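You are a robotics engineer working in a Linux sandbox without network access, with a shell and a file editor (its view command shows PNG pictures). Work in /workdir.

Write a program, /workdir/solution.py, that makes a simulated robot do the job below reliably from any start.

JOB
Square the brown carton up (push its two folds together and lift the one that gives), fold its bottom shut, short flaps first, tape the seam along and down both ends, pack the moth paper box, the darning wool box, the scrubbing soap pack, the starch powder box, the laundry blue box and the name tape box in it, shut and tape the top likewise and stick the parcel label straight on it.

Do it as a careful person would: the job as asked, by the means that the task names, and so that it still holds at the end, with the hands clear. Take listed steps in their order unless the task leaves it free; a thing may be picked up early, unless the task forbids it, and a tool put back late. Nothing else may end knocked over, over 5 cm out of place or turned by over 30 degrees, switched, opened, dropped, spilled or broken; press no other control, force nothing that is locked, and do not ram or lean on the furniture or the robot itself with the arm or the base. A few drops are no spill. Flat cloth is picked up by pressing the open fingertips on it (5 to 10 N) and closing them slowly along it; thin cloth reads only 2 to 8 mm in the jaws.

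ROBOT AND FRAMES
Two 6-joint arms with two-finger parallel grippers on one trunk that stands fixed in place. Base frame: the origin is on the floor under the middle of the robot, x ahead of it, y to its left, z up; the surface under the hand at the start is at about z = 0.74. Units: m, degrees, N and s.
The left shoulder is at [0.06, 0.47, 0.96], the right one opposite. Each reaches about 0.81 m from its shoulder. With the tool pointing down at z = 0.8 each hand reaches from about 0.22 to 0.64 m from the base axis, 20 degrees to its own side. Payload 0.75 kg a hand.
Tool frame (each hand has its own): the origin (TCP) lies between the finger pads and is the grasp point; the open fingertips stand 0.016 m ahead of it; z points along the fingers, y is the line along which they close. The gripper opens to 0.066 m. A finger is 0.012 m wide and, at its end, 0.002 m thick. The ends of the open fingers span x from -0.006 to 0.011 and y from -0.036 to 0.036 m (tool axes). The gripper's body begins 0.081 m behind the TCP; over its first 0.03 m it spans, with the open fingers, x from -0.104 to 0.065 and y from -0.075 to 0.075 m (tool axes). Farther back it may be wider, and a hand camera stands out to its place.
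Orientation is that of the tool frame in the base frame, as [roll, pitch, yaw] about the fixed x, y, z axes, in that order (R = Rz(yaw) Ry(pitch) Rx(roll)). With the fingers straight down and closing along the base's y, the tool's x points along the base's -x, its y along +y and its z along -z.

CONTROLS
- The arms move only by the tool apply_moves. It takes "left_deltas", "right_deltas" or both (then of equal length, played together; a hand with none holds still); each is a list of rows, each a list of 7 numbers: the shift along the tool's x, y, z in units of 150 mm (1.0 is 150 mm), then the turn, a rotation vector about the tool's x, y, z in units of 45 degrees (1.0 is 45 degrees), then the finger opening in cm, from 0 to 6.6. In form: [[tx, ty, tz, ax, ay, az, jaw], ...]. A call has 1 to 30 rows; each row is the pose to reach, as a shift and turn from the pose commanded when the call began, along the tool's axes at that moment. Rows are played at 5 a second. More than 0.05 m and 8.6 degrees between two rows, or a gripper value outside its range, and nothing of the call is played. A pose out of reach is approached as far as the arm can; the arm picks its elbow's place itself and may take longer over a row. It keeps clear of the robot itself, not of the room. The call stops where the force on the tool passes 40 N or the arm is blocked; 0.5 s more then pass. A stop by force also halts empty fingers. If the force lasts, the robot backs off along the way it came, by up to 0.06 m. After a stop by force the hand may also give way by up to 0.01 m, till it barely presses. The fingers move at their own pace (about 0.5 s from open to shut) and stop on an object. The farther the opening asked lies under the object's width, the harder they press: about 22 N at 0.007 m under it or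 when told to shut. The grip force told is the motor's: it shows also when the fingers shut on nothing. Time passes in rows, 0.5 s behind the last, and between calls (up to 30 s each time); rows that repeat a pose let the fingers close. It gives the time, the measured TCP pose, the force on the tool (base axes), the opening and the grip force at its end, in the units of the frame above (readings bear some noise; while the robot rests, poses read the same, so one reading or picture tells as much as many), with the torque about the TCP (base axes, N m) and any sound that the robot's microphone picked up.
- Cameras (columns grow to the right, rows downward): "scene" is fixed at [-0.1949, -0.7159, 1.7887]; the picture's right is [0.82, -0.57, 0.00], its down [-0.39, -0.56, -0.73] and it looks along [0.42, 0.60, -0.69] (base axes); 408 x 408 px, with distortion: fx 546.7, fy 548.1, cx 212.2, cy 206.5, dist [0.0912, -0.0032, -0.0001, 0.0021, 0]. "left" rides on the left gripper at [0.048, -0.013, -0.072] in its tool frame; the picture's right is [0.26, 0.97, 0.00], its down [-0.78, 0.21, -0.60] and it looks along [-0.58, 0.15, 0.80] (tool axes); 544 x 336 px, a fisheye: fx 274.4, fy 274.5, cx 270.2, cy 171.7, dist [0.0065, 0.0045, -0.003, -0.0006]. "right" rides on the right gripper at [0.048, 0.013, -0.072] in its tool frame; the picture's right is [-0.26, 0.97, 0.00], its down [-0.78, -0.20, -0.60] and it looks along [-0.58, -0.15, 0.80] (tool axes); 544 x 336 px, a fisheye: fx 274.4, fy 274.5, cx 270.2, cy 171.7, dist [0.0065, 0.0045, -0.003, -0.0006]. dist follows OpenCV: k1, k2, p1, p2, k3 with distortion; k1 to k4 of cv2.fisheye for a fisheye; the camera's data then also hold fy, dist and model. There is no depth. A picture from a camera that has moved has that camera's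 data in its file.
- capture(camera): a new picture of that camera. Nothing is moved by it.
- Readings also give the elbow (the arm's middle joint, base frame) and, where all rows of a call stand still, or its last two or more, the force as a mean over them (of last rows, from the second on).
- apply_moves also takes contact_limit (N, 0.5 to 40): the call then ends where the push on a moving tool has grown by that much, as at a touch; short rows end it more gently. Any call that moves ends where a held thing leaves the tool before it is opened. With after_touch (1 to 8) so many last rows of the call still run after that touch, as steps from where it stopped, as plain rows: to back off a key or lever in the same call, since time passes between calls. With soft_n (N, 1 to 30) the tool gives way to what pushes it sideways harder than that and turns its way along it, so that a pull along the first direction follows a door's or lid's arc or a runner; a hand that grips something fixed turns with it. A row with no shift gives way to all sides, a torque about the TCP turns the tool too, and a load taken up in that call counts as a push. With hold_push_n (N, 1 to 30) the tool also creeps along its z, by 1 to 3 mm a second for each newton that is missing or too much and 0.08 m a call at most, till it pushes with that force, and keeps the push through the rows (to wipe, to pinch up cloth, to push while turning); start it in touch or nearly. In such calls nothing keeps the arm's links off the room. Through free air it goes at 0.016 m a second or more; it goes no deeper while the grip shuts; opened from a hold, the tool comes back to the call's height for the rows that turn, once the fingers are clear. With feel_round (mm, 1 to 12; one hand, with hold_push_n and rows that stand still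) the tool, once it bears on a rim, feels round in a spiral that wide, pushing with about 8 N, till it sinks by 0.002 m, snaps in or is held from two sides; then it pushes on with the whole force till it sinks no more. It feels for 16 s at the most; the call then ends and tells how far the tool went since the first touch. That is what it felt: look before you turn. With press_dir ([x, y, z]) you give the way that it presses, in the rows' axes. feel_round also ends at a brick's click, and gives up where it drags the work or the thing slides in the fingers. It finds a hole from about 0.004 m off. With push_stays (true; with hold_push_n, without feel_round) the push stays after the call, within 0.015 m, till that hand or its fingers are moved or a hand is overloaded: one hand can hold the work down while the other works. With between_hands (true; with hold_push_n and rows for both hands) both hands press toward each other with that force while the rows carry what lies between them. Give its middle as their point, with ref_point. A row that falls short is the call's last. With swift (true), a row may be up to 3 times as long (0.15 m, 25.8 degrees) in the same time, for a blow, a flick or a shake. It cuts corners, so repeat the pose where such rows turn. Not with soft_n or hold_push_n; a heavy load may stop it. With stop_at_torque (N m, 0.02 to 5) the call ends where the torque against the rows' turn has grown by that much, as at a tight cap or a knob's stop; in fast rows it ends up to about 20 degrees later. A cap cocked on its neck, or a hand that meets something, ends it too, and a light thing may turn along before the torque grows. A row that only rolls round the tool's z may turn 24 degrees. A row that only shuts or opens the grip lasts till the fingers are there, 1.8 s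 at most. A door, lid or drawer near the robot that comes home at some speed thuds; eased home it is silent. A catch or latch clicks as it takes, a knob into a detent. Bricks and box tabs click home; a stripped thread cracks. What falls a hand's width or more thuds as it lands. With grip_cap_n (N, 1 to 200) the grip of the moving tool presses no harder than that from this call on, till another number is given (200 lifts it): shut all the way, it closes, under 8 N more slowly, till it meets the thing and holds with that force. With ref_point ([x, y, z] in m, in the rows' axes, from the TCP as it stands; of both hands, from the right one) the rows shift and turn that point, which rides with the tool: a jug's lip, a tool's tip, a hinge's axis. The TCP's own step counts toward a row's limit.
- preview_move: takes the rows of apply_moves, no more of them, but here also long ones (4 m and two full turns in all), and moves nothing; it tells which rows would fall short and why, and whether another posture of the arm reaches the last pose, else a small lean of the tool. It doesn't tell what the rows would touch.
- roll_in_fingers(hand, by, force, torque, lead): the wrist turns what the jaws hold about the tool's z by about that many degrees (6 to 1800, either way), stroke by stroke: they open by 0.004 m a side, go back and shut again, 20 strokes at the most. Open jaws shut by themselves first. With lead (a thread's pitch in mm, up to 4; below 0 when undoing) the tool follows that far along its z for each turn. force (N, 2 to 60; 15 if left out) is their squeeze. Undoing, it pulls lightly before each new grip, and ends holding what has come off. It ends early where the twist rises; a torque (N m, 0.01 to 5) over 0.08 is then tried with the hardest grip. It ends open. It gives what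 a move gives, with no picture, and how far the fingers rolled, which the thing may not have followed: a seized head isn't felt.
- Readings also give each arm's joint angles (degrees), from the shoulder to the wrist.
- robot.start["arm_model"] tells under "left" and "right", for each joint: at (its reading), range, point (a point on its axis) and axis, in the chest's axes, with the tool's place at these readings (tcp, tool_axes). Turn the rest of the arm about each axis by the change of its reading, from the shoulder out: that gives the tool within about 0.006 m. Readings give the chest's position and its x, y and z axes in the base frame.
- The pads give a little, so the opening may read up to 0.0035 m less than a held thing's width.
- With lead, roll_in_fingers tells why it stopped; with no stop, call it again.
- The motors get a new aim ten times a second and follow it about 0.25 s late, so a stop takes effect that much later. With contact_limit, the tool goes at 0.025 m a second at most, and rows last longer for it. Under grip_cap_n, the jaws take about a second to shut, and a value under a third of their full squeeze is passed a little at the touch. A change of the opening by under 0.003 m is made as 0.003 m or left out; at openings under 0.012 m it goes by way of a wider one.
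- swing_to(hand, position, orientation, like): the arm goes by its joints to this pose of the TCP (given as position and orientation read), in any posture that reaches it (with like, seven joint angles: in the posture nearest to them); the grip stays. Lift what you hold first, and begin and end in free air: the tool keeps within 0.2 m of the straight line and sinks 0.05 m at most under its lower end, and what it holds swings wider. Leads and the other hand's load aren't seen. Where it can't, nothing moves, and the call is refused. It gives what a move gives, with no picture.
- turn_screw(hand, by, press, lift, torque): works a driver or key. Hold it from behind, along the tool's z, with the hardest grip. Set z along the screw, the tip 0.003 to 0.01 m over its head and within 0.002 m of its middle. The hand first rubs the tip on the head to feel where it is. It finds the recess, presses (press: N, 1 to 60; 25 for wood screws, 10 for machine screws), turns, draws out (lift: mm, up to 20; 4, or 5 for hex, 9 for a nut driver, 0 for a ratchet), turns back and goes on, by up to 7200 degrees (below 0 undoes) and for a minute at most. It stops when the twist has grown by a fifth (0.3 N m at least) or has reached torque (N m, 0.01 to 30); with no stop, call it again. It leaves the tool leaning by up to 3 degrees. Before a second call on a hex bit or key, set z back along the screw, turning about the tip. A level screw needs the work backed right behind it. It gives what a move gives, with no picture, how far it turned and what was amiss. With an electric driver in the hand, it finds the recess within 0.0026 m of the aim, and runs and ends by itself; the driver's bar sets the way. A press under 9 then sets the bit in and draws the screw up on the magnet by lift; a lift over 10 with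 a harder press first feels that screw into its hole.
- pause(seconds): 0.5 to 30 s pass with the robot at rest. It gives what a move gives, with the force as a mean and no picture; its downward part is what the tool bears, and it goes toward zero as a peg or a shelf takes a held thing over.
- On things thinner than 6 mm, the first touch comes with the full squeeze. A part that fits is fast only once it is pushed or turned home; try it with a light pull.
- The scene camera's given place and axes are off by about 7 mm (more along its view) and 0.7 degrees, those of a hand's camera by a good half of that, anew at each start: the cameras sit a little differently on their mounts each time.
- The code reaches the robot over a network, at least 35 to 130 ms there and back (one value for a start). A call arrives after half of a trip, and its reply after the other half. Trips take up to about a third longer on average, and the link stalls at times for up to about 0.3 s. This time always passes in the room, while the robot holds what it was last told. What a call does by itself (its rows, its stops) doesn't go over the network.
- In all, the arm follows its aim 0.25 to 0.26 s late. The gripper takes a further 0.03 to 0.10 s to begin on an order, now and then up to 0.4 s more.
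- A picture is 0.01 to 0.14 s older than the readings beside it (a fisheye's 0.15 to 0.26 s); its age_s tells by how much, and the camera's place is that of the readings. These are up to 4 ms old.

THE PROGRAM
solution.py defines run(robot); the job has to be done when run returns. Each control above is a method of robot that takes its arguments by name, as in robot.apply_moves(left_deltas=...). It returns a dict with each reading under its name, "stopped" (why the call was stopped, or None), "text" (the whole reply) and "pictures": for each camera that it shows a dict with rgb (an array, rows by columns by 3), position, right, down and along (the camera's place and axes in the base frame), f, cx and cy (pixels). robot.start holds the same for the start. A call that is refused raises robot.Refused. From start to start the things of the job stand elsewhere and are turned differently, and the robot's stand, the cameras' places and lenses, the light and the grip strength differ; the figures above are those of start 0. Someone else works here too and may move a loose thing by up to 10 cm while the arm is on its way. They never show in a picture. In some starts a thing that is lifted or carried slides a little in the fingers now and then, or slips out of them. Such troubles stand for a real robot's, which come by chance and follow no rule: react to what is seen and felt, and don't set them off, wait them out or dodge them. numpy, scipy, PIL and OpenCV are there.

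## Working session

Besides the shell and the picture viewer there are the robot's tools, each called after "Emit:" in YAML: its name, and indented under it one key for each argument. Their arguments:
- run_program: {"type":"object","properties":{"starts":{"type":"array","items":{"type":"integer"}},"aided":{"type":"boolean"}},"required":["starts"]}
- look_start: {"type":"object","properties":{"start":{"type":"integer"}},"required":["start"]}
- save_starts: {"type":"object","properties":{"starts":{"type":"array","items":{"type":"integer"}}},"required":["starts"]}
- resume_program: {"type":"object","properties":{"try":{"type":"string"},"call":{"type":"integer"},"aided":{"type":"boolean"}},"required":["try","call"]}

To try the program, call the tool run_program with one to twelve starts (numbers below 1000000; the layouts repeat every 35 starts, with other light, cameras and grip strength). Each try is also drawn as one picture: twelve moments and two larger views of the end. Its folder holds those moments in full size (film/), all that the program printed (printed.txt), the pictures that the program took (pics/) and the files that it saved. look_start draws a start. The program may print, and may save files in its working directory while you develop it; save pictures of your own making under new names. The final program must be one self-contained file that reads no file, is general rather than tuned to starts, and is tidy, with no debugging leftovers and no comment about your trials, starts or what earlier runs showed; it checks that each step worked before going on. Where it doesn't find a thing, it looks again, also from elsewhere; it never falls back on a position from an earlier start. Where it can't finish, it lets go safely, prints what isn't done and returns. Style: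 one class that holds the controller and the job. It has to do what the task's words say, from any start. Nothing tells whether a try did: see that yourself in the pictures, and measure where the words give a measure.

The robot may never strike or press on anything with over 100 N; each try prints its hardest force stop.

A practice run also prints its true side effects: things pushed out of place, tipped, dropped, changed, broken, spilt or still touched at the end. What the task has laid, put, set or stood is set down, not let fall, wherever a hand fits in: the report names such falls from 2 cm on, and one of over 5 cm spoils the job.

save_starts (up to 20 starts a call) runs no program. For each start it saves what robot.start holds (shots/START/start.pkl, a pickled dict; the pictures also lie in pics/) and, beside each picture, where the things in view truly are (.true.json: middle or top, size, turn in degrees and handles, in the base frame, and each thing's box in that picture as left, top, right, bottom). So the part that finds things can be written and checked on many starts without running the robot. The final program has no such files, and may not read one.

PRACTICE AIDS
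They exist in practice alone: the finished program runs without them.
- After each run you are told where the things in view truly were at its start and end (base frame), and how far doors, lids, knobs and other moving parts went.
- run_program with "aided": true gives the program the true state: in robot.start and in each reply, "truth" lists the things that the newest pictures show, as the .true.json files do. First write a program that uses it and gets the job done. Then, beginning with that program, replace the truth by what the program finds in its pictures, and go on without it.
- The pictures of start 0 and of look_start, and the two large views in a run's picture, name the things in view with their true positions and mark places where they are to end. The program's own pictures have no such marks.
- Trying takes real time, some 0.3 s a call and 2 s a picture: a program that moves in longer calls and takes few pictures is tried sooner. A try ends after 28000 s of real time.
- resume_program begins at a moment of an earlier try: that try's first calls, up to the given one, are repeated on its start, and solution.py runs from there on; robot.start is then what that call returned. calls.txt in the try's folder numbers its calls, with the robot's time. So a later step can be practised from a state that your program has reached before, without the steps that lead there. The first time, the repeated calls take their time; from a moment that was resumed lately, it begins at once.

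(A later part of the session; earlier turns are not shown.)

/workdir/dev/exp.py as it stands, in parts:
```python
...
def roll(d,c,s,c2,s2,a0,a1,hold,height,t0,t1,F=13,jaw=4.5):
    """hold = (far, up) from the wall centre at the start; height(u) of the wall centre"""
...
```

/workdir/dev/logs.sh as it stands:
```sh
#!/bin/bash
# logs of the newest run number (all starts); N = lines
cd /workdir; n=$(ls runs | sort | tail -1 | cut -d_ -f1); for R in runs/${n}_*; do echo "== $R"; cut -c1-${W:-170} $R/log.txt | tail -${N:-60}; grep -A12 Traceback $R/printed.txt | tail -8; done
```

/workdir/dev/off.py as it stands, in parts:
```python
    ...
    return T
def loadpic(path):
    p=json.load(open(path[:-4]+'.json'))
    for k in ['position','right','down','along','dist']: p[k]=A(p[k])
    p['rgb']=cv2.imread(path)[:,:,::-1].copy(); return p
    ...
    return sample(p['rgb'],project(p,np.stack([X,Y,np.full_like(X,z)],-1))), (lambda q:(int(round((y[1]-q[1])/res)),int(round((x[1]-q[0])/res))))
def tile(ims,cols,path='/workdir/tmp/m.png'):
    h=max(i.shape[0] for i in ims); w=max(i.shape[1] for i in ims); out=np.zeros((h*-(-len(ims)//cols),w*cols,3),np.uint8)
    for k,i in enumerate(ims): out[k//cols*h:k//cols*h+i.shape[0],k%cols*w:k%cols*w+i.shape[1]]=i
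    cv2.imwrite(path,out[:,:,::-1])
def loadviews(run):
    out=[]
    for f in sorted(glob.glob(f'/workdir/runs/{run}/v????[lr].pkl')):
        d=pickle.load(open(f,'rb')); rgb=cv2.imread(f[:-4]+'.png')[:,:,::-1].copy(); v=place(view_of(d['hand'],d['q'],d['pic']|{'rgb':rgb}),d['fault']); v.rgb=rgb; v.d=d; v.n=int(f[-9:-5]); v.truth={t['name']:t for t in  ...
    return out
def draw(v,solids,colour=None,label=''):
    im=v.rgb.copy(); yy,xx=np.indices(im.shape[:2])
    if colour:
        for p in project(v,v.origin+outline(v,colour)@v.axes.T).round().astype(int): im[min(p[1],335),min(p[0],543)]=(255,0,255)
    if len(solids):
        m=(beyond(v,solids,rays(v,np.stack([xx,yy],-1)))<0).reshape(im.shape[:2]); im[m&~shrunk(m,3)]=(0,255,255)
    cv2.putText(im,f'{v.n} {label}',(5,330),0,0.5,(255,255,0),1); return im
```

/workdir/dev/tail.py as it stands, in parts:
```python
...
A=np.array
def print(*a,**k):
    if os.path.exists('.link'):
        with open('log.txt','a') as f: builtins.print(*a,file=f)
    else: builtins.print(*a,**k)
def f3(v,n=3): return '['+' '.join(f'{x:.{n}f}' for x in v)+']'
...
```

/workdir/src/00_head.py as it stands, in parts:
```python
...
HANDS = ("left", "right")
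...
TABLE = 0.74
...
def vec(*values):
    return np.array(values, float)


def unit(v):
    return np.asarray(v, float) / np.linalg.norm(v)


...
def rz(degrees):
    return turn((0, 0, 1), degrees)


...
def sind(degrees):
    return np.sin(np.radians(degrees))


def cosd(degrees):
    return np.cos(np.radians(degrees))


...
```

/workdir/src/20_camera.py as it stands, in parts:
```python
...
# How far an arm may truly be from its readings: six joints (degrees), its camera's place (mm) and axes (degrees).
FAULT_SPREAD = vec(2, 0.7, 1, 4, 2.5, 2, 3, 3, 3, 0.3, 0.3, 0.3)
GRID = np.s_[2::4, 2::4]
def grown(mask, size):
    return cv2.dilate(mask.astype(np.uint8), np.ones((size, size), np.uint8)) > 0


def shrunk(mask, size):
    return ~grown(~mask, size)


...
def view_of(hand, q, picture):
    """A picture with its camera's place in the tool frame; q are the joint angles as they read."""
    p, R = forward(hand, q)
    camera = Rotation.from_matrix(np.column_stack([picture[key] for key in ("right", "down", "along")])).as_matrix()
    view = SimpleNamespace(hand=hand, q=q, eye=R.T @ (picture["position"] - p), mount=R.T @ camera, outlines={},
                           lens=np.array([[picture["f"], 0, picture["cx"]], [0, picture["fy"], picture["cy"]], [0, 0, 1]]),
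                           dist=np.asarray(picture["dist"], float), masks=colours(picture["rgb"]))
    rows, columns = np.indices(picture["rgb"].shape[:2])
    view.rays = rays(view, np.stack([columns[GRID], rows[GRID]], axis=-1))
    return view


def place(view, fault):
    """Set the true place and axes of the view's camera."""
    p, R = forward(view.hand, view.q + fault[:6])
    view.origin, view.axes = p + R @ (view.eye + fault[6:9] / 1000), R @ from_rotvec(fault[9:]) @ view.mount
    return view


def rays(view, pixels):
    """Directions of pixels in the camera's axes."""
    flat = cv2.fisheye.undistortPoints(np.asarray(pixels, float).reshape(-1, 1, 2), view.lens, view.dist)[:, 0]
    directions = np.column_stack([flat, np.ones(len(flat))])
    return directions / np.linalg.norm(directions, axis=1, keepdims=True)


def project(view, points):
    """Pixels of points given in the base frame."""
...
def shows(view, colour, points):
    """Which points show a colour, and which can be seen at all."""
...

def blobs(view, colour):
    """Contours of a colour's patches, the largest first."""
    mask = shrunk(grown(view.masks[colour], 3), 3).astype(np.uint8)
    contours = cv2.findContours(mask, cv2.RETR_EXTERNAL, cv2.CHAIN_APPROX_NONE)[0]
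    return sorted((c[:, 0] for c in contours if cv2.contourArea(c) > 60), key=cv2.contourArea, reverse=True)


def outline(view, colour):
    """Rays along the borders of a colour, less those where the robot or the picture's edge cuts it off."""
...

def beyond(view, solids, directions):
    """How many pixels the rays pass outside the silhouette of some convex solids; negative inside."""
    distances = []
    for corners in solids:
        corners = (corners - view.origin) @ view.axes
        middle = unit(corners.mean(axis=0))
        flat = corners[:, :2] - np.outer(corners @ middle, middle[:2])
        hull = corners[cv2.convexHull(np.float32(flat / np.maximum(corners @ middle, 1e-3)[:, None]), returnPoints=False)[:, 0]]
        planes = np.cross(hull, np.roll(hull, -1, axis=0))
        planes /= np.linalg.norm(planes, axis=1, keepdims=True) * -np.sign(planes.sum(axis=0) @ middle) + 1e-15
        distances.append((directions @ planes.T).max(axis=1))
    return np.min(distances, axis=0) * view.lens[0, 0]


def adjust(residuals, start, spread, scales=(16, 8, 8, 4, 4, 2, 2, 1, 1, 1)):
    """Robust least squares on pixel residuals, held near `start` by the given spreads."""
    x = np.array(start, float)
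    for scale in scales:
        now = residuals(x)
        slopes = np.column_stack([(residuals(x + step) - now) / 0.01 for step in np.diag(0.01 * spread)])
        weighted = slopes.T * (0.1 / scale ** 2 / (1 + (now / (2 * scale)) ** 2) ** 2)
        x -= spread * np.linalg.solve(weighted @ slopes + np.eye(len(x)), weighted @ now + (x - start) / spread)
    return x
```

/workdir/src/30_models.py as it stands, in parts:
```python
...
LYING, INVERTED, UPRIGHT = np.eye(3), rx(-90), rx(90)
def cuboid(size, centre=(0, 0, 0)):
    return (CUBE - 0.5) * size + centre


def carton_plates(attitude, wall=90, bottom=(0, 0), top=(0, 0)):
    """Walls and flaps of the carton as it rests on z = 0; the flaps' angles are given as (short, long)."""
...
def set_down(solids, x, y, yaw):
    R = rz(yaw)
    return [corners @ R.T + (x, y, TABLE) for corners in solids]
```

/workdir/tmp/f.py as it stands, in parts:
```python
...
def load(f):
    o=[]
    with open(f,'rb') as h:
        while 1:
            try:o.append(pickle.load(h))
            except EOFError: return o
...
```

Emit:
run_program:
  starts: [19,34,12]
  aided: true

```text
start 19: the program ran to its end; ended at 70 s after 35 calls; force stops 0; side effects: none; picture: runs/061_start19/film.png
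truly, at the start (base frame, m): brown carton middle [0.352, 0.143, 0.742], turned -54.0 degrees; moth paper box middle [0.603, 0.158, 0.752], turned -44.0 degrees; brown carton inside top [0.316, 0.117, 0.828], turned -54.0 degrees; darning wool box middle [0.424, 0.47, 0.755], turned -1.0 degrees; scrubbing soap pack middle [0.42, 0.355, 0.757], turned 16.0 degrees; starch powder box middle [0.461, 0.576, 0.759], turned -78.0 degrees; laundry blue box middle [0.281, 0.414, 0.755], turned -95.0 degrees; name tape box middle [0.622, 0.266, 0.753], turned 19.0 degrees; parcel label middle [0.375, -0.445, 0.815], turned -53.0 degrees; brown carton front bottom flap middle [0.276, 0.088, 0.742], turned to 0.0 degrees (shut 90.0, open 0.0); brown carton back bottom flap middle [0.376, -0.05, 0.752], turned to 0.0 degrees (shut 90.0, open 0.0); brown carton left bottom flap middle [0.258, 0.118, 0.749], turned to 0.0 degrees (shut 90.0, open 0.0); brown carton right bottom flap middle [0.4, -0.076, 0.745], turned to -0.0 degrees (shut 90.0, open 0.0); brown carton back wall middle [0.452, 0.006, 0.752], turned to 178.0 degrees (shut 90.0, open 0.0); brown carton left wall middle [0.331, 0.171, 0.749], turned to 2.0 degrees (shut 90.0, open 0.0); brown carton front top flap middle [0.428, 0.198, 0.742], turned to 0.0 degrees (shut 90.0, open 0.0)
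truly, at the end (base frame, m): moth paper box middle [0.603, 0.158, 0.752], turned -44.0 degrees; brown carton inside top [0.316, 0.117, 0.828], turned -54.0 degrees; darning wool box middle [0.424, 0.47, 0.755], turned -1.0 degrees; scrubbing soap pack middle [0.42, 0.355, 0.757], turned 16.0 degrees; starch powder box middle [0.461, 0.576, 0.759], turned -78.0 degrees; laundry blue box middle [0.281, 0.414, 0.755], turned -95.0 degrees; name tape box middle [0.622, 0.266, 0.753], turned 19.0 degrees; parcel label middle [0.375, -0.445, 0.815], turned -53.0 degrees; brown carton left wall middle [0.331, 0.171, 0.749], turned to 2.0 degrees (shut 90.0, open 0.0); brown carton left top flap middle [0.404, 0.224, 0.749], turned to 0.0 degrees (shut 90.0, open 0.0); brown carton front top flap middle [0.428, 0.198, 0.742], turned to 0.0 degrees (shut 90.0, open 0.0); brown carton left bottom flap middle [0.258, 0.118, 0.749], turned to 0.0 degrees (shut 90.0, open 0.0); brown carton front bottom flap middle [0.276, 0.088, 0.742], turned to 0.0 degrees (shut 90.0, open 0.0); label feeder middle [0.396, -0.43, 0.777], turned -53.0 degrees; red tape gun middle [0.438, -0.23, 0.769], turned 15.0 degrees; brown carton back wall middle [0.452, 0.006, 0.752], turned to 178.0 degrees (shut 90.0, open 0.0)
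truly, parts that move: brown carton front bottom flap turns from 90 (shut) to 0 (open) degrees: 0 at the start, 0 to 0 on the way, 0 at the end; brown carton back bottom flap turns from 90 (shut) to 0 (open) degrees: 0 at the start, 0 to 0 on the way, 0 at the end; brown carton left bottom flap turns from 90 (shut) to 0 (open) degrees: 0 at the start, 0 to 0 on the way, 0 at the end; brown carton right bottom flap turns from 90 (shut) to 0 (open) degrees: -0 at the start, -0 to -0 on the way, -0 at the end; brown carton back wall turns from 90 (shut) to 0 (open) degrees: 178 at the start, 178 to 178 on the way, 178 at the end; brown carton left wall turns from 90 (shut) to 0 (open) degrees: 2 at the start, 2 to 2 on the way, 2 at the end; brown carton front top flap turns from 90 (shut) to 0 (open) degrees: 0 at the start, 0 to 0 on the way, 0 at the end; brown carton left top flap turns from 90 (shut) to 0 (open) degrees: 0 at the start, 0 to 0 on the way, 0 at the end

start 34: the program ran to its end; ended at 215 s after 93 calls; force stops 0; side effects: none; picture: runs/061_start34/film.png
truly, at the start (base frame, m): brown carton middle [0.45, -0.015, 0.742], turned -90.0 degrees; moth paper box middle [0.6, 0.283, 0.752], turned -176.0 degrees; brown carton inside top [0.405, -0.015, 0.828], turned -90.0 degrees; darning wool box middle [0.455, 0.277, 0.755], turned -66.0 degrees; scrubbing soap pack middle [0.368, 0.387, 0.757], turned 85.0 degrees; starch powder box middle [0.608, 0.383, 0.759], turned 76.0 degrees; laundry blue box middle [0.33, 0.281, 0.755], turned 54.0 degrees; name tape box middle [0.638, -0.067, 0.753], turned 130.0 degrees; parcel label middle [0.51, -0.555, 0.815], turned -90.0 degrees; brown carton back bottom flap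 middle [0.356, -0.185, 0.752], turned to 0.0 degrees (shut 90.0, open 0.0); brown carton front bottom flap middle [0.356, -0.015, 0.742], turned to 0.0 degrees (shut 90.0, open 0.0); brown carton left bottom flap middle [0.36, 0.02, 0.749], turned to 0.0 degrees (shut 90.0, open 0.0); brown carton back wall middle [0.45, -0.185, 0.752], turned to 178.0 degrees (shut 90.0, open 0.0); brown carton left wall middle [0.45, 0.02, 0.749], turned to 2.0 degrees (shut 90.0, open 0.0); brown carton back top flap middle [0.544, -0.185, 0.752], turned to 0.0 degrees (shut 90.0, open 0.0); brown carton left top flap middle [0.54, 0.02, 0.749], turned to 0.0 degrees (shut 90.0, open 0.0)
truly, at the end (base frame, m): brown carton middle [0.45, -0.015, 0.742], turned -90.0 degrees; moth paper box middle [0.6, 0.283, 0.752], turned -176.0 degrees; brown carton inside top [0.405, -0.015, 0.828], turned -90.0 degrees; darning wool box middle [0.455, 0.277, 0.755], turned -66.0 degrees; scrubbing soap pack middle [0.368, 0.387, 0.757], turned 85.0 degrees; starch powder box middle [0.608, 0.383, 0.759], turned 76.0 degrees; laundry blue box middle [0.33, 0.281, 0.755], turned 54.0 degrees; name tape box middle [0.638, -0.067, 0.753], turned 130.0 degrees; parcel label middle [0.51, -0.555, 0.815], turned -90.0 degrees; red tape gun middle [0.474, -0.397, 0.769], turned 4.0 degrees; label feeder middle [0.536, -0.555, 0.777], turned -90.0 degrees; brown carton back wall middle [0.45, -0.185, 0.752], turned to 178.0 degrees (shut 90.0, open 0.0); brown carton back bottom flap middle [0.356, -0.185, 0.752], turned to 0.0 degrees (shut 90.0, open 0.0); brown carton back top flap middle [0.544, -0.185, 0.752], turned to 0.0 degrees (shut 90.0, open 0.0)
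truly, parts that move: brown carton back bottom flap turns from 90 (shut) to 0 (open) degrees: 0 at the start, 0 to 0 on the way, 0 at the end; brown carton front bottom flap turns from 90 (shut) to 0 (open) degrees: 0 at the start, 0 to 0 on the way, 0 at the end; brown carton left bottom flap turns from 90 (shut) to 0 (open) degrees: 0 at the start, 0 to 0 on the way, 0 at the end; brown carton back wall turns from 90 (shut) to 0 (open) degrees: 178 at the start, 178 to 178 on the way, 178 at the end; brown carton left wall turns from 90 (shut) to 0 (open) degrees: 2 at the start, 2 to 2 on the way, 2 at the end; brown carton back top flap turns from 90 (shut) to 0 (open) degrees: 0 at the start, 0 to 0 on the way, 0 at the end; brown carton left top flap turns from 90 (shut) to 0 (open) degrees: 0 at the start, 0 to 0 on the way, 0 at the end; brown carton front top flap turns from 90 (shut) to 0 (open) degrees: 0 at the start, 0 to 0 on the way, 0 at the end

start 12: the program ran to its end; ended at 192 s after 89 calls; force stops 0; side effects: none; picture: runs/061_start12/film.png
truly, at the start (base frame, m): moth paper box middle [0.488, 0.375, 0.752], turned -89.0 degrees; brown carton inside top [0.424, 0.147, 0.828], turned -99.0 degrees; darning wool box middle [0.412, 0.568, 0.755], turned -108.0 degrees; scrubbing soap pack middle [0.359, 0.373, 0.757], turned -70.0 degrees; starch powder box middle [0.636, 0.612, 0.759], turned 9.0 degrees; laundry blue box middle [0.617, 0.389, 0.755], turned -149.0 degrees; name tape box middle [0.506, 0.638, 0.753], turned 69.0 degrees; parcel label middle [0.625, -0.364, 0.815], turned -93.0 degrees; brown carton back bottom flap middle [0.349, -0.013, 0.752], turned to 0.0 degrees (shut 90.0, open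 0.0); brown carton front bottom flap middle [0.376, 0.155, 0.742], turned to 0.0 degrees (shut 90.0, open 0.0); brown carton left bottom flap middle [0.385, 0.189, 0.749], turned to 0.0 degrees (shut 90.0, open 0.0); brown carton back wall middle [0.442, -0.028, 0.752], turned to 178.0 degrees (shut 90.0, open 0.0); brown carton left wall middle [0.474, 0.175, 0.749], turned to 2.0 degrees (shut 90.0, open 0.0); brown carton back top flap middle [0.535, -0.042, 0.752], turned to 0.0 degrees (shut 90.0, open 0.0); brown carton front top flap middle [0.561, 0.126, 0.742], turned to 0.0 degrees (shut 90.0, open 0.0); brown carton left top flap middle [0.563, 0.161, 0.749], turned to 0.0 degrees (shut 90.0, open 0.0)
truly, at the end (base frame, m): moth paper box middle [0.488, 0.375, 0.752], turned -89.0 degrees; brown carton inside top [0.424, 0.147, 0.828], turned -99.0 degrees; darning wool box middle [0.412, 0.568, 0.755], turned -108.0 degrees; scrubbing soap pack middle [0.359, 0.373, 0.757], turned -70.0 degrees; starch powder box middle [0.636, 0.612, 0.759], turned 9.0 degrees; laundry blue box middle [0.617, 0.389, 0.755], turned -149.0 degrees; name tape box middle [0.506, 0.638, 0.753], turned 69.0 degrees; parcel label middle [0.625, -0.364, 0.815], turned -93.0 degrees; label feeder middle [0.651, -0.365, 0.777], turned -93.0 degrees; red tape gun middle [0.57, -0.205, 0.769], turned -5.0 degrees; brown carton left bottom flap middle [0.385, 0.189, 0.749], turned to 0.0 degrees (shut 90.0, open 0.0); brown carton left wall middle [0.474, 0.175, 0.749], turned to 2.0 degrees (shut 90.0, open 0.0); brown carton front bottom flap middle [0.376, 0.155, 0.742], turned to 0.0 degrees (shut 90.0, open 0.0); brown carton left top flap middle [0.563, 0.161, 0.749],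 turned to 0.0 degrees (shut 90.0, open 0.0)
truly, parts that move: brown carton back bottom flap turns from 90 (shut) to 0 (open) degrees: 0 at the start, 0 to 0 on the way, 0 at the end; brown carton front bottom flap turns from 90 (shut) to 0 (open) degrees: 0 at the start, 0 to 0 on the way, 0 at the end; brown carton left bottom flap turns from 90 (shut) to 0 (open) degrees: 0 at the start, 0 to 0 on the way, 0 at the end; brown carton back wall turns from 90 (shut) to 0 (open) degrees: 178 at the start, 178 to 178 on the way, 178 at the end; brown carton left wall turns from 90 (shut) to 0 (open) degrees: 2 at the start, 2 to 2 on the way, 2 at the end; brown carton back top flap turns from 90 (shut) to 0 (open) degrees: 0 at the start, 0 to 0 on the way, 0 at the end; brown carton front top flap turns from 90 (shut) to 0 (open) degrees: 0 at the start, 0 to 0 on the way, 0 at the end; brown carton left top flap turns from 90 (shut) to 0 (open) degrees: 0 at the start, 0 to 0 on the way, 0 at the end
```

```bash
cd /workdir; cat runs/060_start5/log.txt; python3 - <<'E'
exec(open('dev/off.py').read())
V=loadviews('060_start5')
tile([cv2.resize(draw(v,[],'carton',v.hand[0]),None,fx=0.5,fy=0.5,interpolation=cv2.INTER_AREA) for v in V],5)
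E
```

```text
  !! 3 right REACH
```

View /workdir/tmp/m.png

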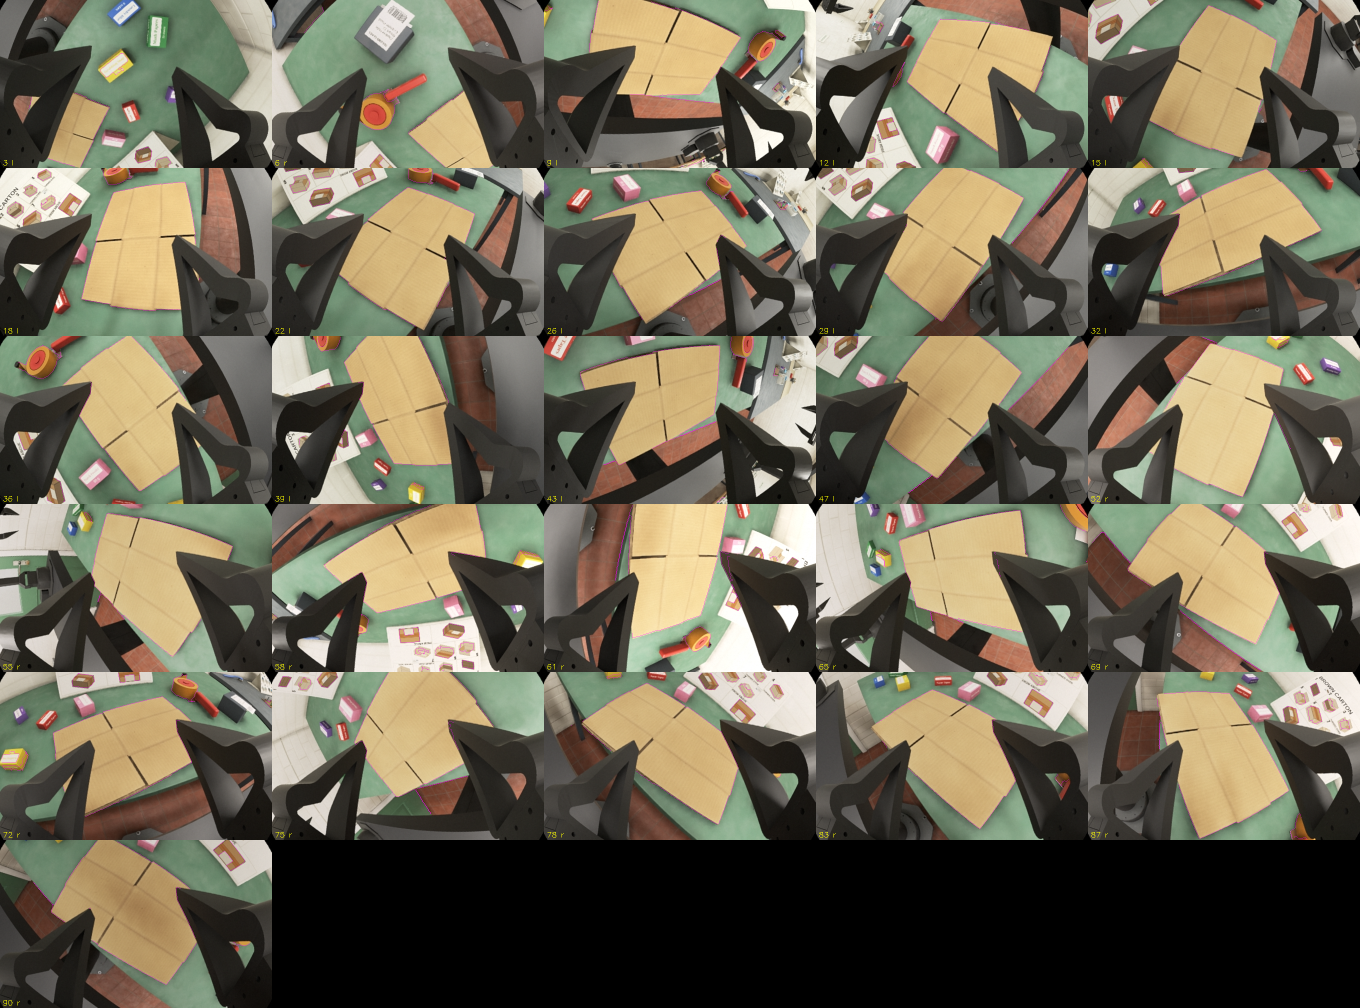

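```bash
cd /workdir && N=12 dev/logs.sh
```

```text
== runs/061_start12
  !! 3 right REACH
== runs/061_start19
    q=d.arm[h].q; d.tag='tour'; d.tour(h,c,12); d.travel(**{h:q})
                                ~~~~~~^^^^^^^^
  File "solution.py", line 616, in tour
    views.append(self.view_from(hand, chosen.pop(0)))
                 ~~~~~~~~~~~~~~^^^^^^^^^^^^^^^^^^^^^
  File "solution.py", line 596, in view_from
    self.travel(**{hand: q})
    ~~~~~~~~~~~^^^^^^^^^^^^^
  File "solution.py", line 552, in travel
    raise Failed(f"the {hand} arm was held up on its way: {stopped}")
<run_path>.Failed: the left arm was held up on its way: out of reach

== runs/061_start34cut: runs/061_start34/log.txt: No such file or directory
```

```bash
cd /workdir && head -8 runs/061_start19/log.txt | cut -c1-250; python3 - <<'E'
exec(open('dev/off.py').read())
f=open('runs/061_start19/data.pkl','rb'); D=[]
while True:
    try: D.append(pickle.load(f))
    except EOFError: break
for d in D[-3:]: print(d['n'],d['h'],d['st'],d['rows'],f3(d['q0'],0),f3(d['qm'],0))
E
tail -3 runs/061_start19/calls.txt | cut -c1-300; ls runs/061_start19
```

```text
  >> 35 left hand out of reach, approached as far as the arm can: row 15 (row 15: the arm would meet the robot's body; short by 0.022 m and 6.0 degrees)
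CRASH Traceback (most recent call last):
  File "solution.py", line 689, in run
    try: trial(robot)
         ~~~~~^^^^^^^
  File "solution.py", line 947, in trial
    q=d.arm[h].q; d.tag='tour'; d.tour(h,c,12); d.travel(**{h:q})
                                ~~~~~~^^^^^^^^
32 left None 41 [81 15 99 -37 52 158] [92 2 141 -98 56 -76]
33 left None 2 [92 2 141 -98 56 -76] [92 2 141 -98 56 -77]
35 left out of reach 67 [92 2 141 -98 56 -77] [50 -28 164 -95 15 -79]
33 65.7 s apply_moves
34 65.8 s capture
35 69.5 s apply_moves
calls.txt
data.pkl
film
film.png
log.txt
pics
printed.txt
solution.py
v0003l.pkl
v0003l.png
v0006r.pkl
v0006r.png
v0009l.pkl
v0009l.png
v0013l.pkl
v0013l.png
v0016l.pkl
v0016l.png
v0020l.pkl
v0020l.png
v0023l.pkl
v0023l.png
v0026l.pkl
v0026l.png
v0030l.pkl
v0030l.png
v0034l.pkl
v0034l.png
```

```bash
cd /workdir && cat > tmp/ba.py <<'E'
exec(open('dev/off.py').read())
import time
FLAT=carton_plates(LYING,2)
def flat_true(run):
    for v in loadviews(run):
        if 'brown carton' in v.truth: t=v.truth['brown carton']; break
    s=rz(t['yaw'])[:,0]; return A([*(A(t['centre'])+0.085*s)[:2],t['yaw']])
def ba(V,pose):
    def res(x):
        S=set_down(FLAT,*x[:3]); F=dict(zip(HANDS,x[3:].reshape(2,12)))
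        return np.concatenate([beyond(place(v,F[v.hand]),S,outline(v,'carton')) for v in V])
    x=adjust(res,np.r_[pose,np.zeros(24)],np.r_[0.03,0.03,10,FAULT_SPREAD,FAULT_SPREAD]); r=res(x)
    return x,r
if __name__=='__main__':
  for run in sys.argv[1:]:
    V=loadviews(run); p=flat_true(run); t=time.time(); x,r=ba(V,p+[0.01,-0.01,3])
    print(run,'t %.0f'%(time.time()-t),f3((x[:3]-p)*[1000,1000,1],1),'n',len(r),'pct',f3(np.percentile(np.abs(r),[25,50,75,90]),2),'med',np.median(r[np.abs(r)<4]).round(2))
    print(' L',f3(x[3:15],1)); print(' R',f3(x[15:],1)); pickle.dump(x,open(f'tmp/ba_{run}.pkl','wb'))
    S=set_down(FLAT,*x[:3]); print(' per view',[float(np.median(np.abs(beyond(v,S,outline(v,'carton')))).round(1)) for v in V])
    for sub in (V[:2]+V[2::2],V[:2]+V[3::2]):
        y,_=ba(sub,p); print('  half',f3((y[:3]-p)*[1000,1000,1],1),f3(y[3:9]-x[3:9],1),f3(y[15:21]-x[15:21],1))
  tile([draw(v,S,'carton') for v in V[2::5]][:4],2)
E
python3 tmp/ba.py 061_start34 061_start12 060_start5
```

```text
061_start34 t 10 [0.6 -4.7 -1.0] n 13777 pct [0.38 1.28 64.45 114.07] med 0.01
 L [2.2 0.4 -0.4 -4.0 -3.0 1.3 1.4 3.5 -1.0 0.3 -0.4 -0.0]
 R [-2.0 -1.0 1.0 2.8 0.9 -0.7 0.5 -0.1 6.1 0.2 0.3 -0.0]
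 per view [97.3, 29.1, 0.9, 10.0, 5.9, 0.6, 0.5, 0.7, 0.5, 1.3, 0.7, 17.5, 1.1, 37.5, 0.7, 3.3, 12.0, 0.8, 7.0, 1.6, 9.3, 36.9, 1.1, 0.6, 1.5, 0.9]
  half [-0.2 -4.4 -1.0] [0.1 -0.0 0.1 0.0 -0.0 0.0] [0.0 -0.0 -0.0 0.1 0.0 -0.0]
  half [-1.0 -5.9 -1.1] [0.2 0.0 -0.2 0.0 0.0 0.0] [0.1 0.1 0.1 0.0 -0.0 0.3]
061_start12 t 11 [-7.8 -9.7 -1.3] n 16786 pct [1.15 16.17 50.86 79.28] med 0.01
 L [1.3 -0.1 0.2 0.0 -0.7 -1.5 0.9 4.2 7.0 -0.2 -0.2 0.0]
 R [-0.2 1.7 0.1 -0.4 -0.4 -0.1 -5.1 4.9 0.3 0.7 0.3 -0.0]
 per view [1.3, 25.2, 1.6, 0.4, 22.2, 1.0, 23.0, 1.1, 28.0, 0.4, 0.5, 35.9, 1.1, 21.5, 8.3, 16.8, 17.8, 22.9, 11.1, 12.0, 29.8, 26.8, 15.3, 19.4, 28.6, 25.9]
  half [1.0 -0.2 0.4] [-1.3 -0.0 0.1 0.0 0.0 0.3] [0.7 -1.1 -0.9 -0.4 0.3 -6.9]
  half [1.5 -1.1 0.4] [-1.3 0.1 -0.1 0.0 0.0 0.2] [0.6 -1.2 -0.7 -0.4 0.4 -6.8]
060_start5 t 10 [1.9 -3.0 -0.6] n 13353 pct [0.34 1.35 56.77 105.36] med 0.02
 L [-1.1 -0.2 -0.4 4.1 -0.6 -0.1 -1.0 0.6 -1.6 -0.5 -0.3 0.0]
 R [-0.8 -0.1 0.0 0.4 0.9 -2.3 -1.6 1.3 1.2 0.4 -0.2 -0.1]
 per view [55.5, 58.3, 4.2, 1.2, 0.5, 0.8, 19.5, 0.7, 25.4, 0.4, 0.7, 0.8, 1.2, 13.5, 0.7, 0.4, 46.4, 13.1, 0.7, 16.0, 21.5, 5.9, 0.9, 2.4, 1.0, 0.9]
  half [1.1 -3.2 -0.7] [0.1 0.0 0.0 -0.0 0.0 0.0] [0.1 -0.0 0.1 0.0 0.0 0.2]
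  half [1.1 -3.7 -0.7] [0.1 -0.0 0.0 -0.0 0.0 -0.0] [-0.0 0.0 -0.0 0.0 -0.0 -0.0]
```

```bash
cd /workdir && python3 - <<'E'
exec(open('tmp/ba.py').read().split("if __name__")[0])
ims=[]
for run,idx in (('061_start12',(4,16,21)),('061_start34',(0,11,21))):
    V=loadviews(run); x=pickle.load(open(f'tmp/ba_{run}.pkl','rb')); S=set_down(FLAT,*x[:3]); F=dict(zip(HANDS,x[3:].reshape(2,12)))
    for i in idx:
        v=place(V[i],F[V[i].hand]); ims.append(draw(v,S,'carton'))
tile(ims,3)
E
```

```text
(no output)
```

View /workdir/tmp/m.png

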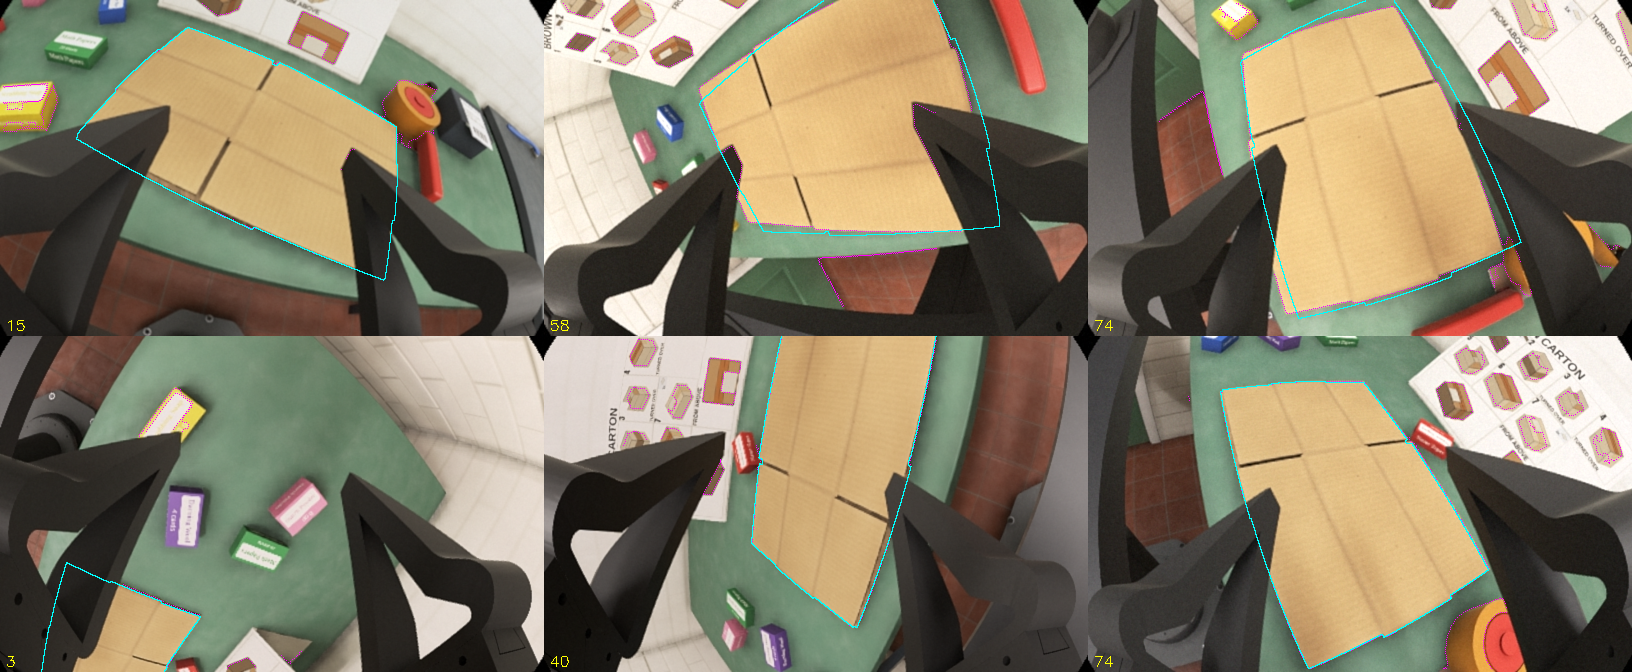

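```bash
cd /workdir && python3 - <<'E'
s=open('src/20_camera.py').read()
a=s.index('def blobs(view, colour):'); b=s.index('def beyond(')
s=s[:a]+'''def patches(view, colour):
    """A colour's patches, the largest first. Their borders leave out where the robot or the picture's edge cuts them."""
    if colour not in view.patches:
        mask = shrunk(grown(view.masks[colour], 3), 3).astype(np.uint8)
        cut = np.pad(grown(view.masks["grey"] & (colour != "white"), 7)[3:-3, 3:-3], 3, constant_values=True)
        found = []
        for contour in cv2.findContours(mask, cv2.RETR_EXTERNAL, cv2.CHAIN_APPROX_NONE)[0]:
            area, contour = cv2.contourArea(contour), contour[:, 0]
            if area > 50:
                along = np.roll(contour, -2, axis=0) - np.roll(contour, 2, axis=0)
                outward = along[:, ::-1] * (-1, 1) / (np.linalg.norm(along, axis=1, keepdims=True) + 1e-9)
                border = rays(view, contour + 0.45 * outward)
                found.append(SimpleNamespace(area=area, middle=unit(border.mean(axis=0)),
                                             border=border[~cut[contour[:, 1], contour[:, 0]]][::2]))
        view.patches[colour] = sorted(found, key=lambda patch: -patch.area)
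    return view.patches[colour]


def outline(view, colour, solids, slack=8):
    """Rays along the borders of those patches of a colour that lie on the solids."""
    return np.vstack([np.zeros((0, 3))] + [patch.border for patch in patches(view, colour)
                                           if beyond(view, solids, patch.middle[None])[0] < slack])


'''+s[b:]
s=s.replace("outlines={}","patches={}").replace("FAULT_SPREAD = vec(2, 0.7, 1, 4, 2.5, 2,","FAULT_SPREAD = vec(2, 0.7, 1, 4, 2.5, 3,")
s=s.replace("scales=(16, 8, 8, 4, 4, 2, 2, 1, 1, 1)","scales=(32, 16, 16, 8, 8, 4, 4, 2, 2, 1, 1, 1)")
open('src/20_camera.py','w').write(s)
s=open('dev/off.py').read()
s=s.replace("outline(v,colour)@","(outline(v,colour,solids) if len(solids) else np.vstack([np.zeros((0,3))]+[p.border for p in patches(v,colour)]))@")
a=s.index('def loadpic'); b=s.index('def tile')
s=s[:a]+s[b:]+'''
def topview(V,res=0.003,z=TABLE):
    X,Y=np.meshgrid(np.arange(0.98,0.1,-res),np.arange(0.85,-0.85,-res),indexing='ij'); P=np.stack([X,Y,np.full_like(X,z)],-1); st=[]
    for v in V:
        px=project(v,P).astype(np.float32); im=cv2.remap(v.rgb,px[...,0],px[...,1],cv2.INTER_LINEAR).astype(np.float32); im[~shows(v,'table',P)[1]]=np.nan; st.append(im)
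    import warnings; warnings.simplefilter('ignore'); return np.nan_to_num(np.nanmedian(st,0)).astype(np.uint8)
'''
open('dev/off.py','w').write(s)
s=open('tmp/ba.py').read()
s=s.replace("    def res(x):","    S=set_down(FLAT,*pose); O=[outline(place(v,np.zeros(12)),'carton',S) for v in V]\n    def res(x):").replace("S,outline(v,'carton')) for v in V])\n","S,o) for v,o in zip(V,O)])\n").replace("outline(v,'carton'))","outline(v,'carton',S))")
s=s[:s.index("    for sub in")]+"    ims.append(topview(V))\n    for sub in (V[:2]+V[2::2],V[:2]+V[3::3]):\n        y,_=ba(sub,p); print('  half',f3((y[:3]-p)*[1000,1000,1],1),f3(y[3:12]-x[3:12],1),f3(y[15:24]-x[15:24],1))\n  tile(ims,2)\n"
s=s.replace("  for run in sys","  ims=[]\n  for run in sys")
open('tmp/ba.py','w').write(s)
E
python3 tmp/ba.py 061_start34 061_start12 060_start5
```

```text
061_start34 t 10 [0.6 -4.8 -1.0] n 7953 pct [0.21 0.44 0.85 1.58] med 0.01
 L [2.2 0.4 -0.4 -4.0 -3.0 1.3 1.4 3.5 -1.0 0.3 -0.4 -0.0]
 R [-2.0 -1.0 1.0 2.8 0.9 -0.7 0.5 -0.1 6.0 0.2 0.3 -0.0]
 per view [1.0, 1.3, 0.4, 0.6, 0.4, 0.3, 0.3, 0.6, 0.3, 0.3, 0.4, 0.4, 0.5, 0.7, 0.3, 0.4, 0.6, 0.4, 0.5, 1.1, 0.5, 0.4, 0.5, 0.4, 0.4, 0.4]
  half [-0.1 -4.4 -1.0] [0.1 -0.0 0.1 0.0 -0.0 0.0 0.1 -0.2 -0.5] [0.0 -0.0 -0.0 0.1 0.0 -0.1 0.4 -1.0 -0.2]
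  half [-2.6 -4.5 -1.2] [0.2 -0.0 0.1 -0.1 0.1 -0.0 0.1 0.7 -1.4] [0.2 0.1 0.1 0.1 0.1 0.2 -0.2 -2.2 -1.8]
061_start12 t 11 [2.3 -0.4 0.3] n 9775 pct [0.19 0.42 1.19 30.63] med 0.02
 L [-0.1 -0.1 0.2 0.0 -0.7 -1.4 0.9 4.4 7.2 -0.1 -0.2 -0.0]
 R [0.3 0.4 -0.7 -0.8 -0.0 -7.1 -0.6 -3.3 5.4 -0.2 -0.2 -0.0]
 per view [1.0, 2.2, 0.4, 0.4, 0.5, 0.5, 0.4, 0.4, 0.5, 0.4, 0.4, 0.4, 0.3, 0.2, 0.6, 0.3, 0.4, 0.4, 0.3, 0.5, 0.3, 0.5, 0.3, 0.5, 0.3, 0.4]
  half [1.0 -0.2 0.4] [0.1 0.0 0.1 0.0 0.0 0.2 0.0 -0.4 -0.9] [0.1 0.2 -0.1 0.0 -0.0 0.0 -0.3 0.6 -1.1]
  half [-1.1 -0.1 0.3] [0.2 0.2 0.0 0.0 0.1 0.0 0.5 0.8 -2.2] [0.3 0.0 0.1 0.1 0.0 0.5 -0.9 2.6 -1.6]
060_start5 t 11 [1.9 -3.1 -0.6] n 8463 pct [0.21 0.46 1.02 11.71] med 0.02
 L [-1.1 -0.2 -0.4 4.1 -0.6 -0.1 -1.0 0.6 -1.6 -0.5 -0.3 0.0]
 R [-0.8 -0.1 0.0 0.4 0.9 -2.3 -1.6 1.3 1.2 0.4 -0.2 -0.1]
 per view [0.5, 1.2, 0.8, 0.4, 0.3, 0.3, 0.3, 0.5, 0.4, 0.4, 0.3, 0.3, 0.8, 0.5, 0.6, 0.3, 0.6, 0.9, 0.5, 0.4, 0.4, 1.1, 0.3, 0.5, 0.4, 0.6]
  half [1.1 -3.2 -0.7] [0.1 0.0 0.0 -0.0 0.0 0.0 0.9 -0.9 -0.0] [0.1 -0.0 0.1 0.0 0.0 0.2 -0.1 0.1 -0.7]
  half [-0.0 -5.4 -0.7] [0.3 -0.0 -0.1 0.0 0.0 -0.2 0.8 1.3 0.4] [-0.0 -0.2 0.3 -0.1 -0.0 0.2 -1.5 -0.2 -1.8]
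```

View /workdir/tmp/m.png

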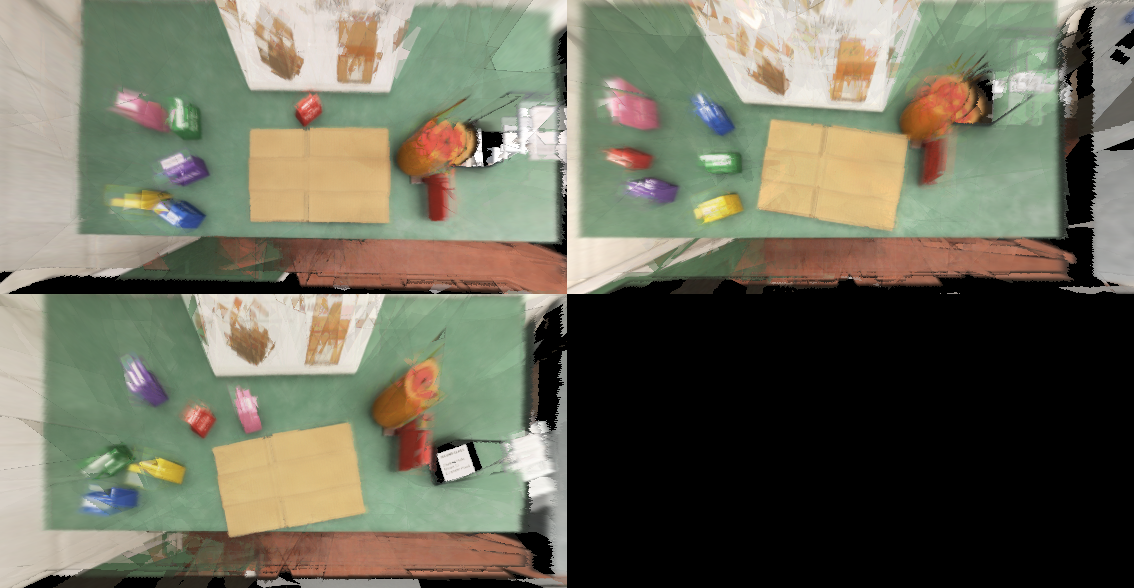

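```bash
cd /workdir && cat > tmp/cv.py <<'E'
exec(open('/workdir/dev/off.py').read())
def calviews(run):
    V=loadviews(run); x=pickle.load(open(f'/workdir/tmp/ba_{run}.pkl','rb')); F=dict(zip(HANDS,x[3:].reshape(2,12))); T={}
    for v in V: place(v,F[v.hand]); T.update(v.truth)
    return V,T
def crop(v,im,p,r=70,k=3):
    u=project(v,A(p)).round().astype(int); im=np.pad(im,((r,r),(r,r),(0,0))); u=np.clip(u,0,[543,335])
    return cv2.resize(im[u[1]:u[1]+2*r,u[0]:u[0]+2*r],None,fx=k,fy=k,interpolation=cv2.INTER_CUBIC)
E
python3 - <<'E'
exec(open('tmp/cv.py').read())
ims=[]
for run in ('060_start5','061_start34','061_start12'):
    V,T=calviews(run); ims.append(crop(V[1],V[1].rgb,T['red tape gun']['centre'],100,2)); ims.append(crop(V[1],V[1].rgb,T['parcel label']['centre'],66,3))
for n in ('red tape gun','parcel label','label feeder'): print(T[n])
v=V[4]; ims.append(crop(v,v.rgb,T['red tape gun']['centre'],66,3)); V,T=calviews('060_start5'); v=V[10]; ims.append(crop(v,v.rgb,T['red tape gun']['centre'],50,4))
tile(ims,4)
E
```

```text
{'name': 'red tape gun', 'centre': [0.57, -0.205, 0.769], 'size': [0.307, 0.125, 0.058], 'yaw': -5.0, 'tilt': 0, 'foot_top_z': [0.74, 0.798], 'handles': [[0.476, -0.214, 0.769]]}
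{'name': 'parcel label', 'centre': [0.625, -0.364, 0.815], 'size': [0.076, 0.114, 0.0], 'yaw': -93.0, 'tilt': 0, 'foot_top_z': [0.814, 0.816]}
{'name': 'label feeder', 'centre': [0.651, -0.365, 0.777], 'size': [0.12, 0.118, 0.075], 'yaw': -93.0, 'tilt': 0, 'foot_top_z': [0.74, 0.815]}
```

View /workdir/tmp/m.png

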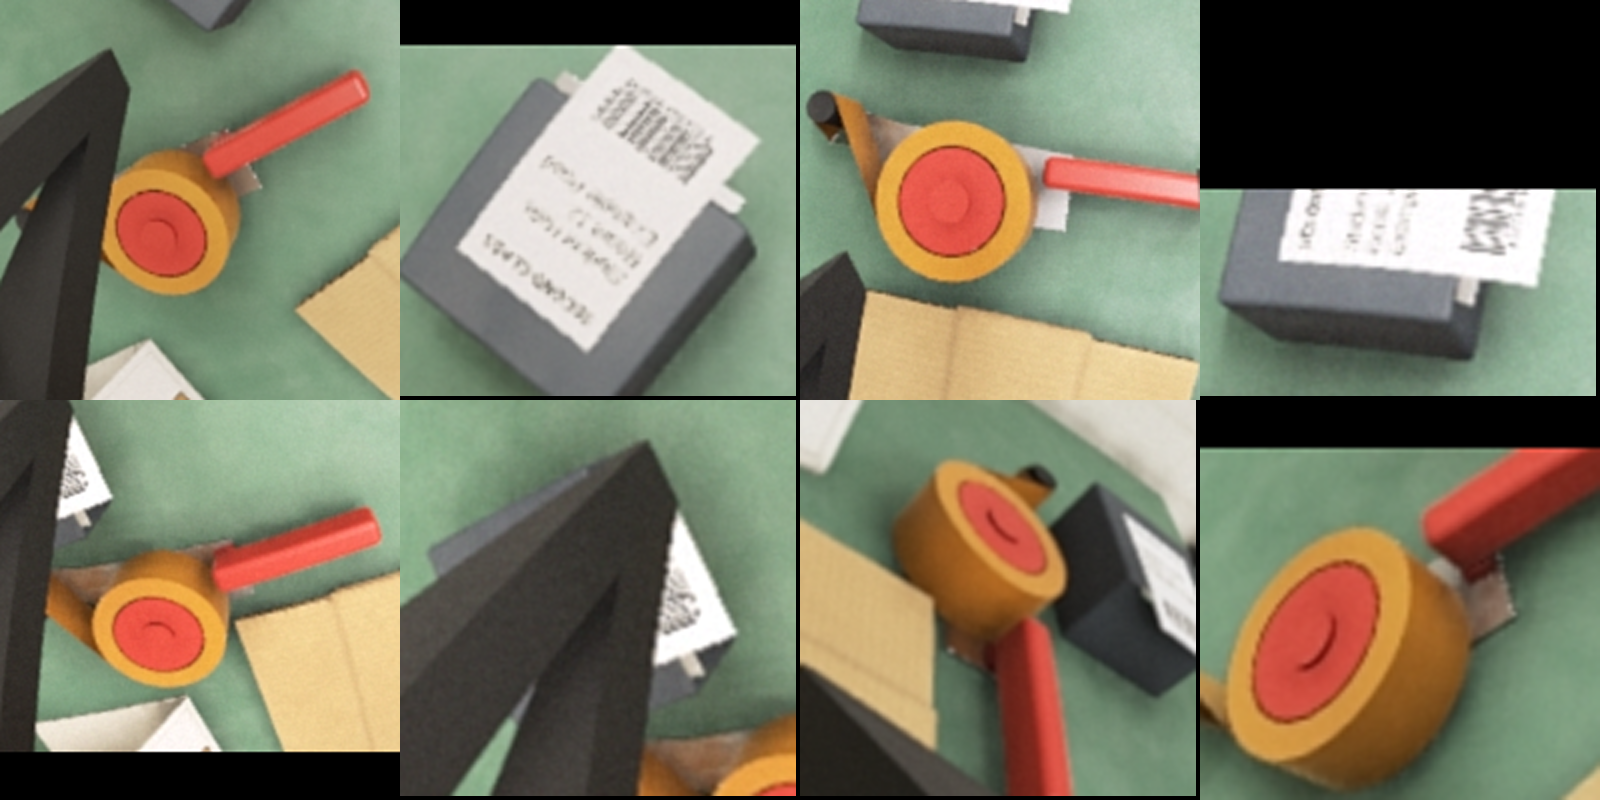

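```bash
cd /workdir && python3 - <<'E'
exec(open('tmp/cv.py').read())
D=[]
for run in ('060_start5','061_start34','061_start12'):
    V,T=calviews(run); g=T['red tape gun']; D.append((V,A([*g['centre'][:2],g['yaw']])))
def gun(p):
    u0,u1,v,w,z0,z1,hu,hv,r,hz=p; ang=np.arange(0,360,15)
    return [cuboid((u1-u0,w,z1-z0),((u0+u1)/2,v,(z0+z1)/2)),np.column_stack([hu+r*cosd(ang),hv+r*sind(ang),0*ang+hz])]
p0=A([-.1535,-.02,-.0175,.0217,.012,.046,.037,.0075,.036,.055])
O=[[outline(v,'name tape box',set_down(gun(p0),*g),4) for v in V] for V,g in D]
def res(x):
    return np.concatenate([beyond(v,set_down(gun(x[:10]),*(g+x[10+3*i:13+3*i])),o) for i,(V,g) in enumerate(D) for v,o in zip(V,O[i]) if len(o)])
x=adjust(res,np.r_[p0,np.zeros(9)],np.r_[[.0005,.01,.0005,.005,.01,.01,.01,.01,.01,.01],[.003,.003,.7]*3],(4,4,2,2,1,1,1)); r=res(x)
print(f3(x[:10],4),f3(x[10:]*([1000,1000,1]*3),1),len(r),np.percentile(np.abs(r),[50,75,90]))
E
```

```text
[-0.1534 -0.0258 -0.0176 0.0193 0.0133 0.0420 0.0340 0.0089 0.0357 0.0527] [0.9 -2.4 -0.1 -3.4 -2.7 0.1 4.2 1.7 0.1] 4956 [0.61562887 1.18637772 2.15585651]
```

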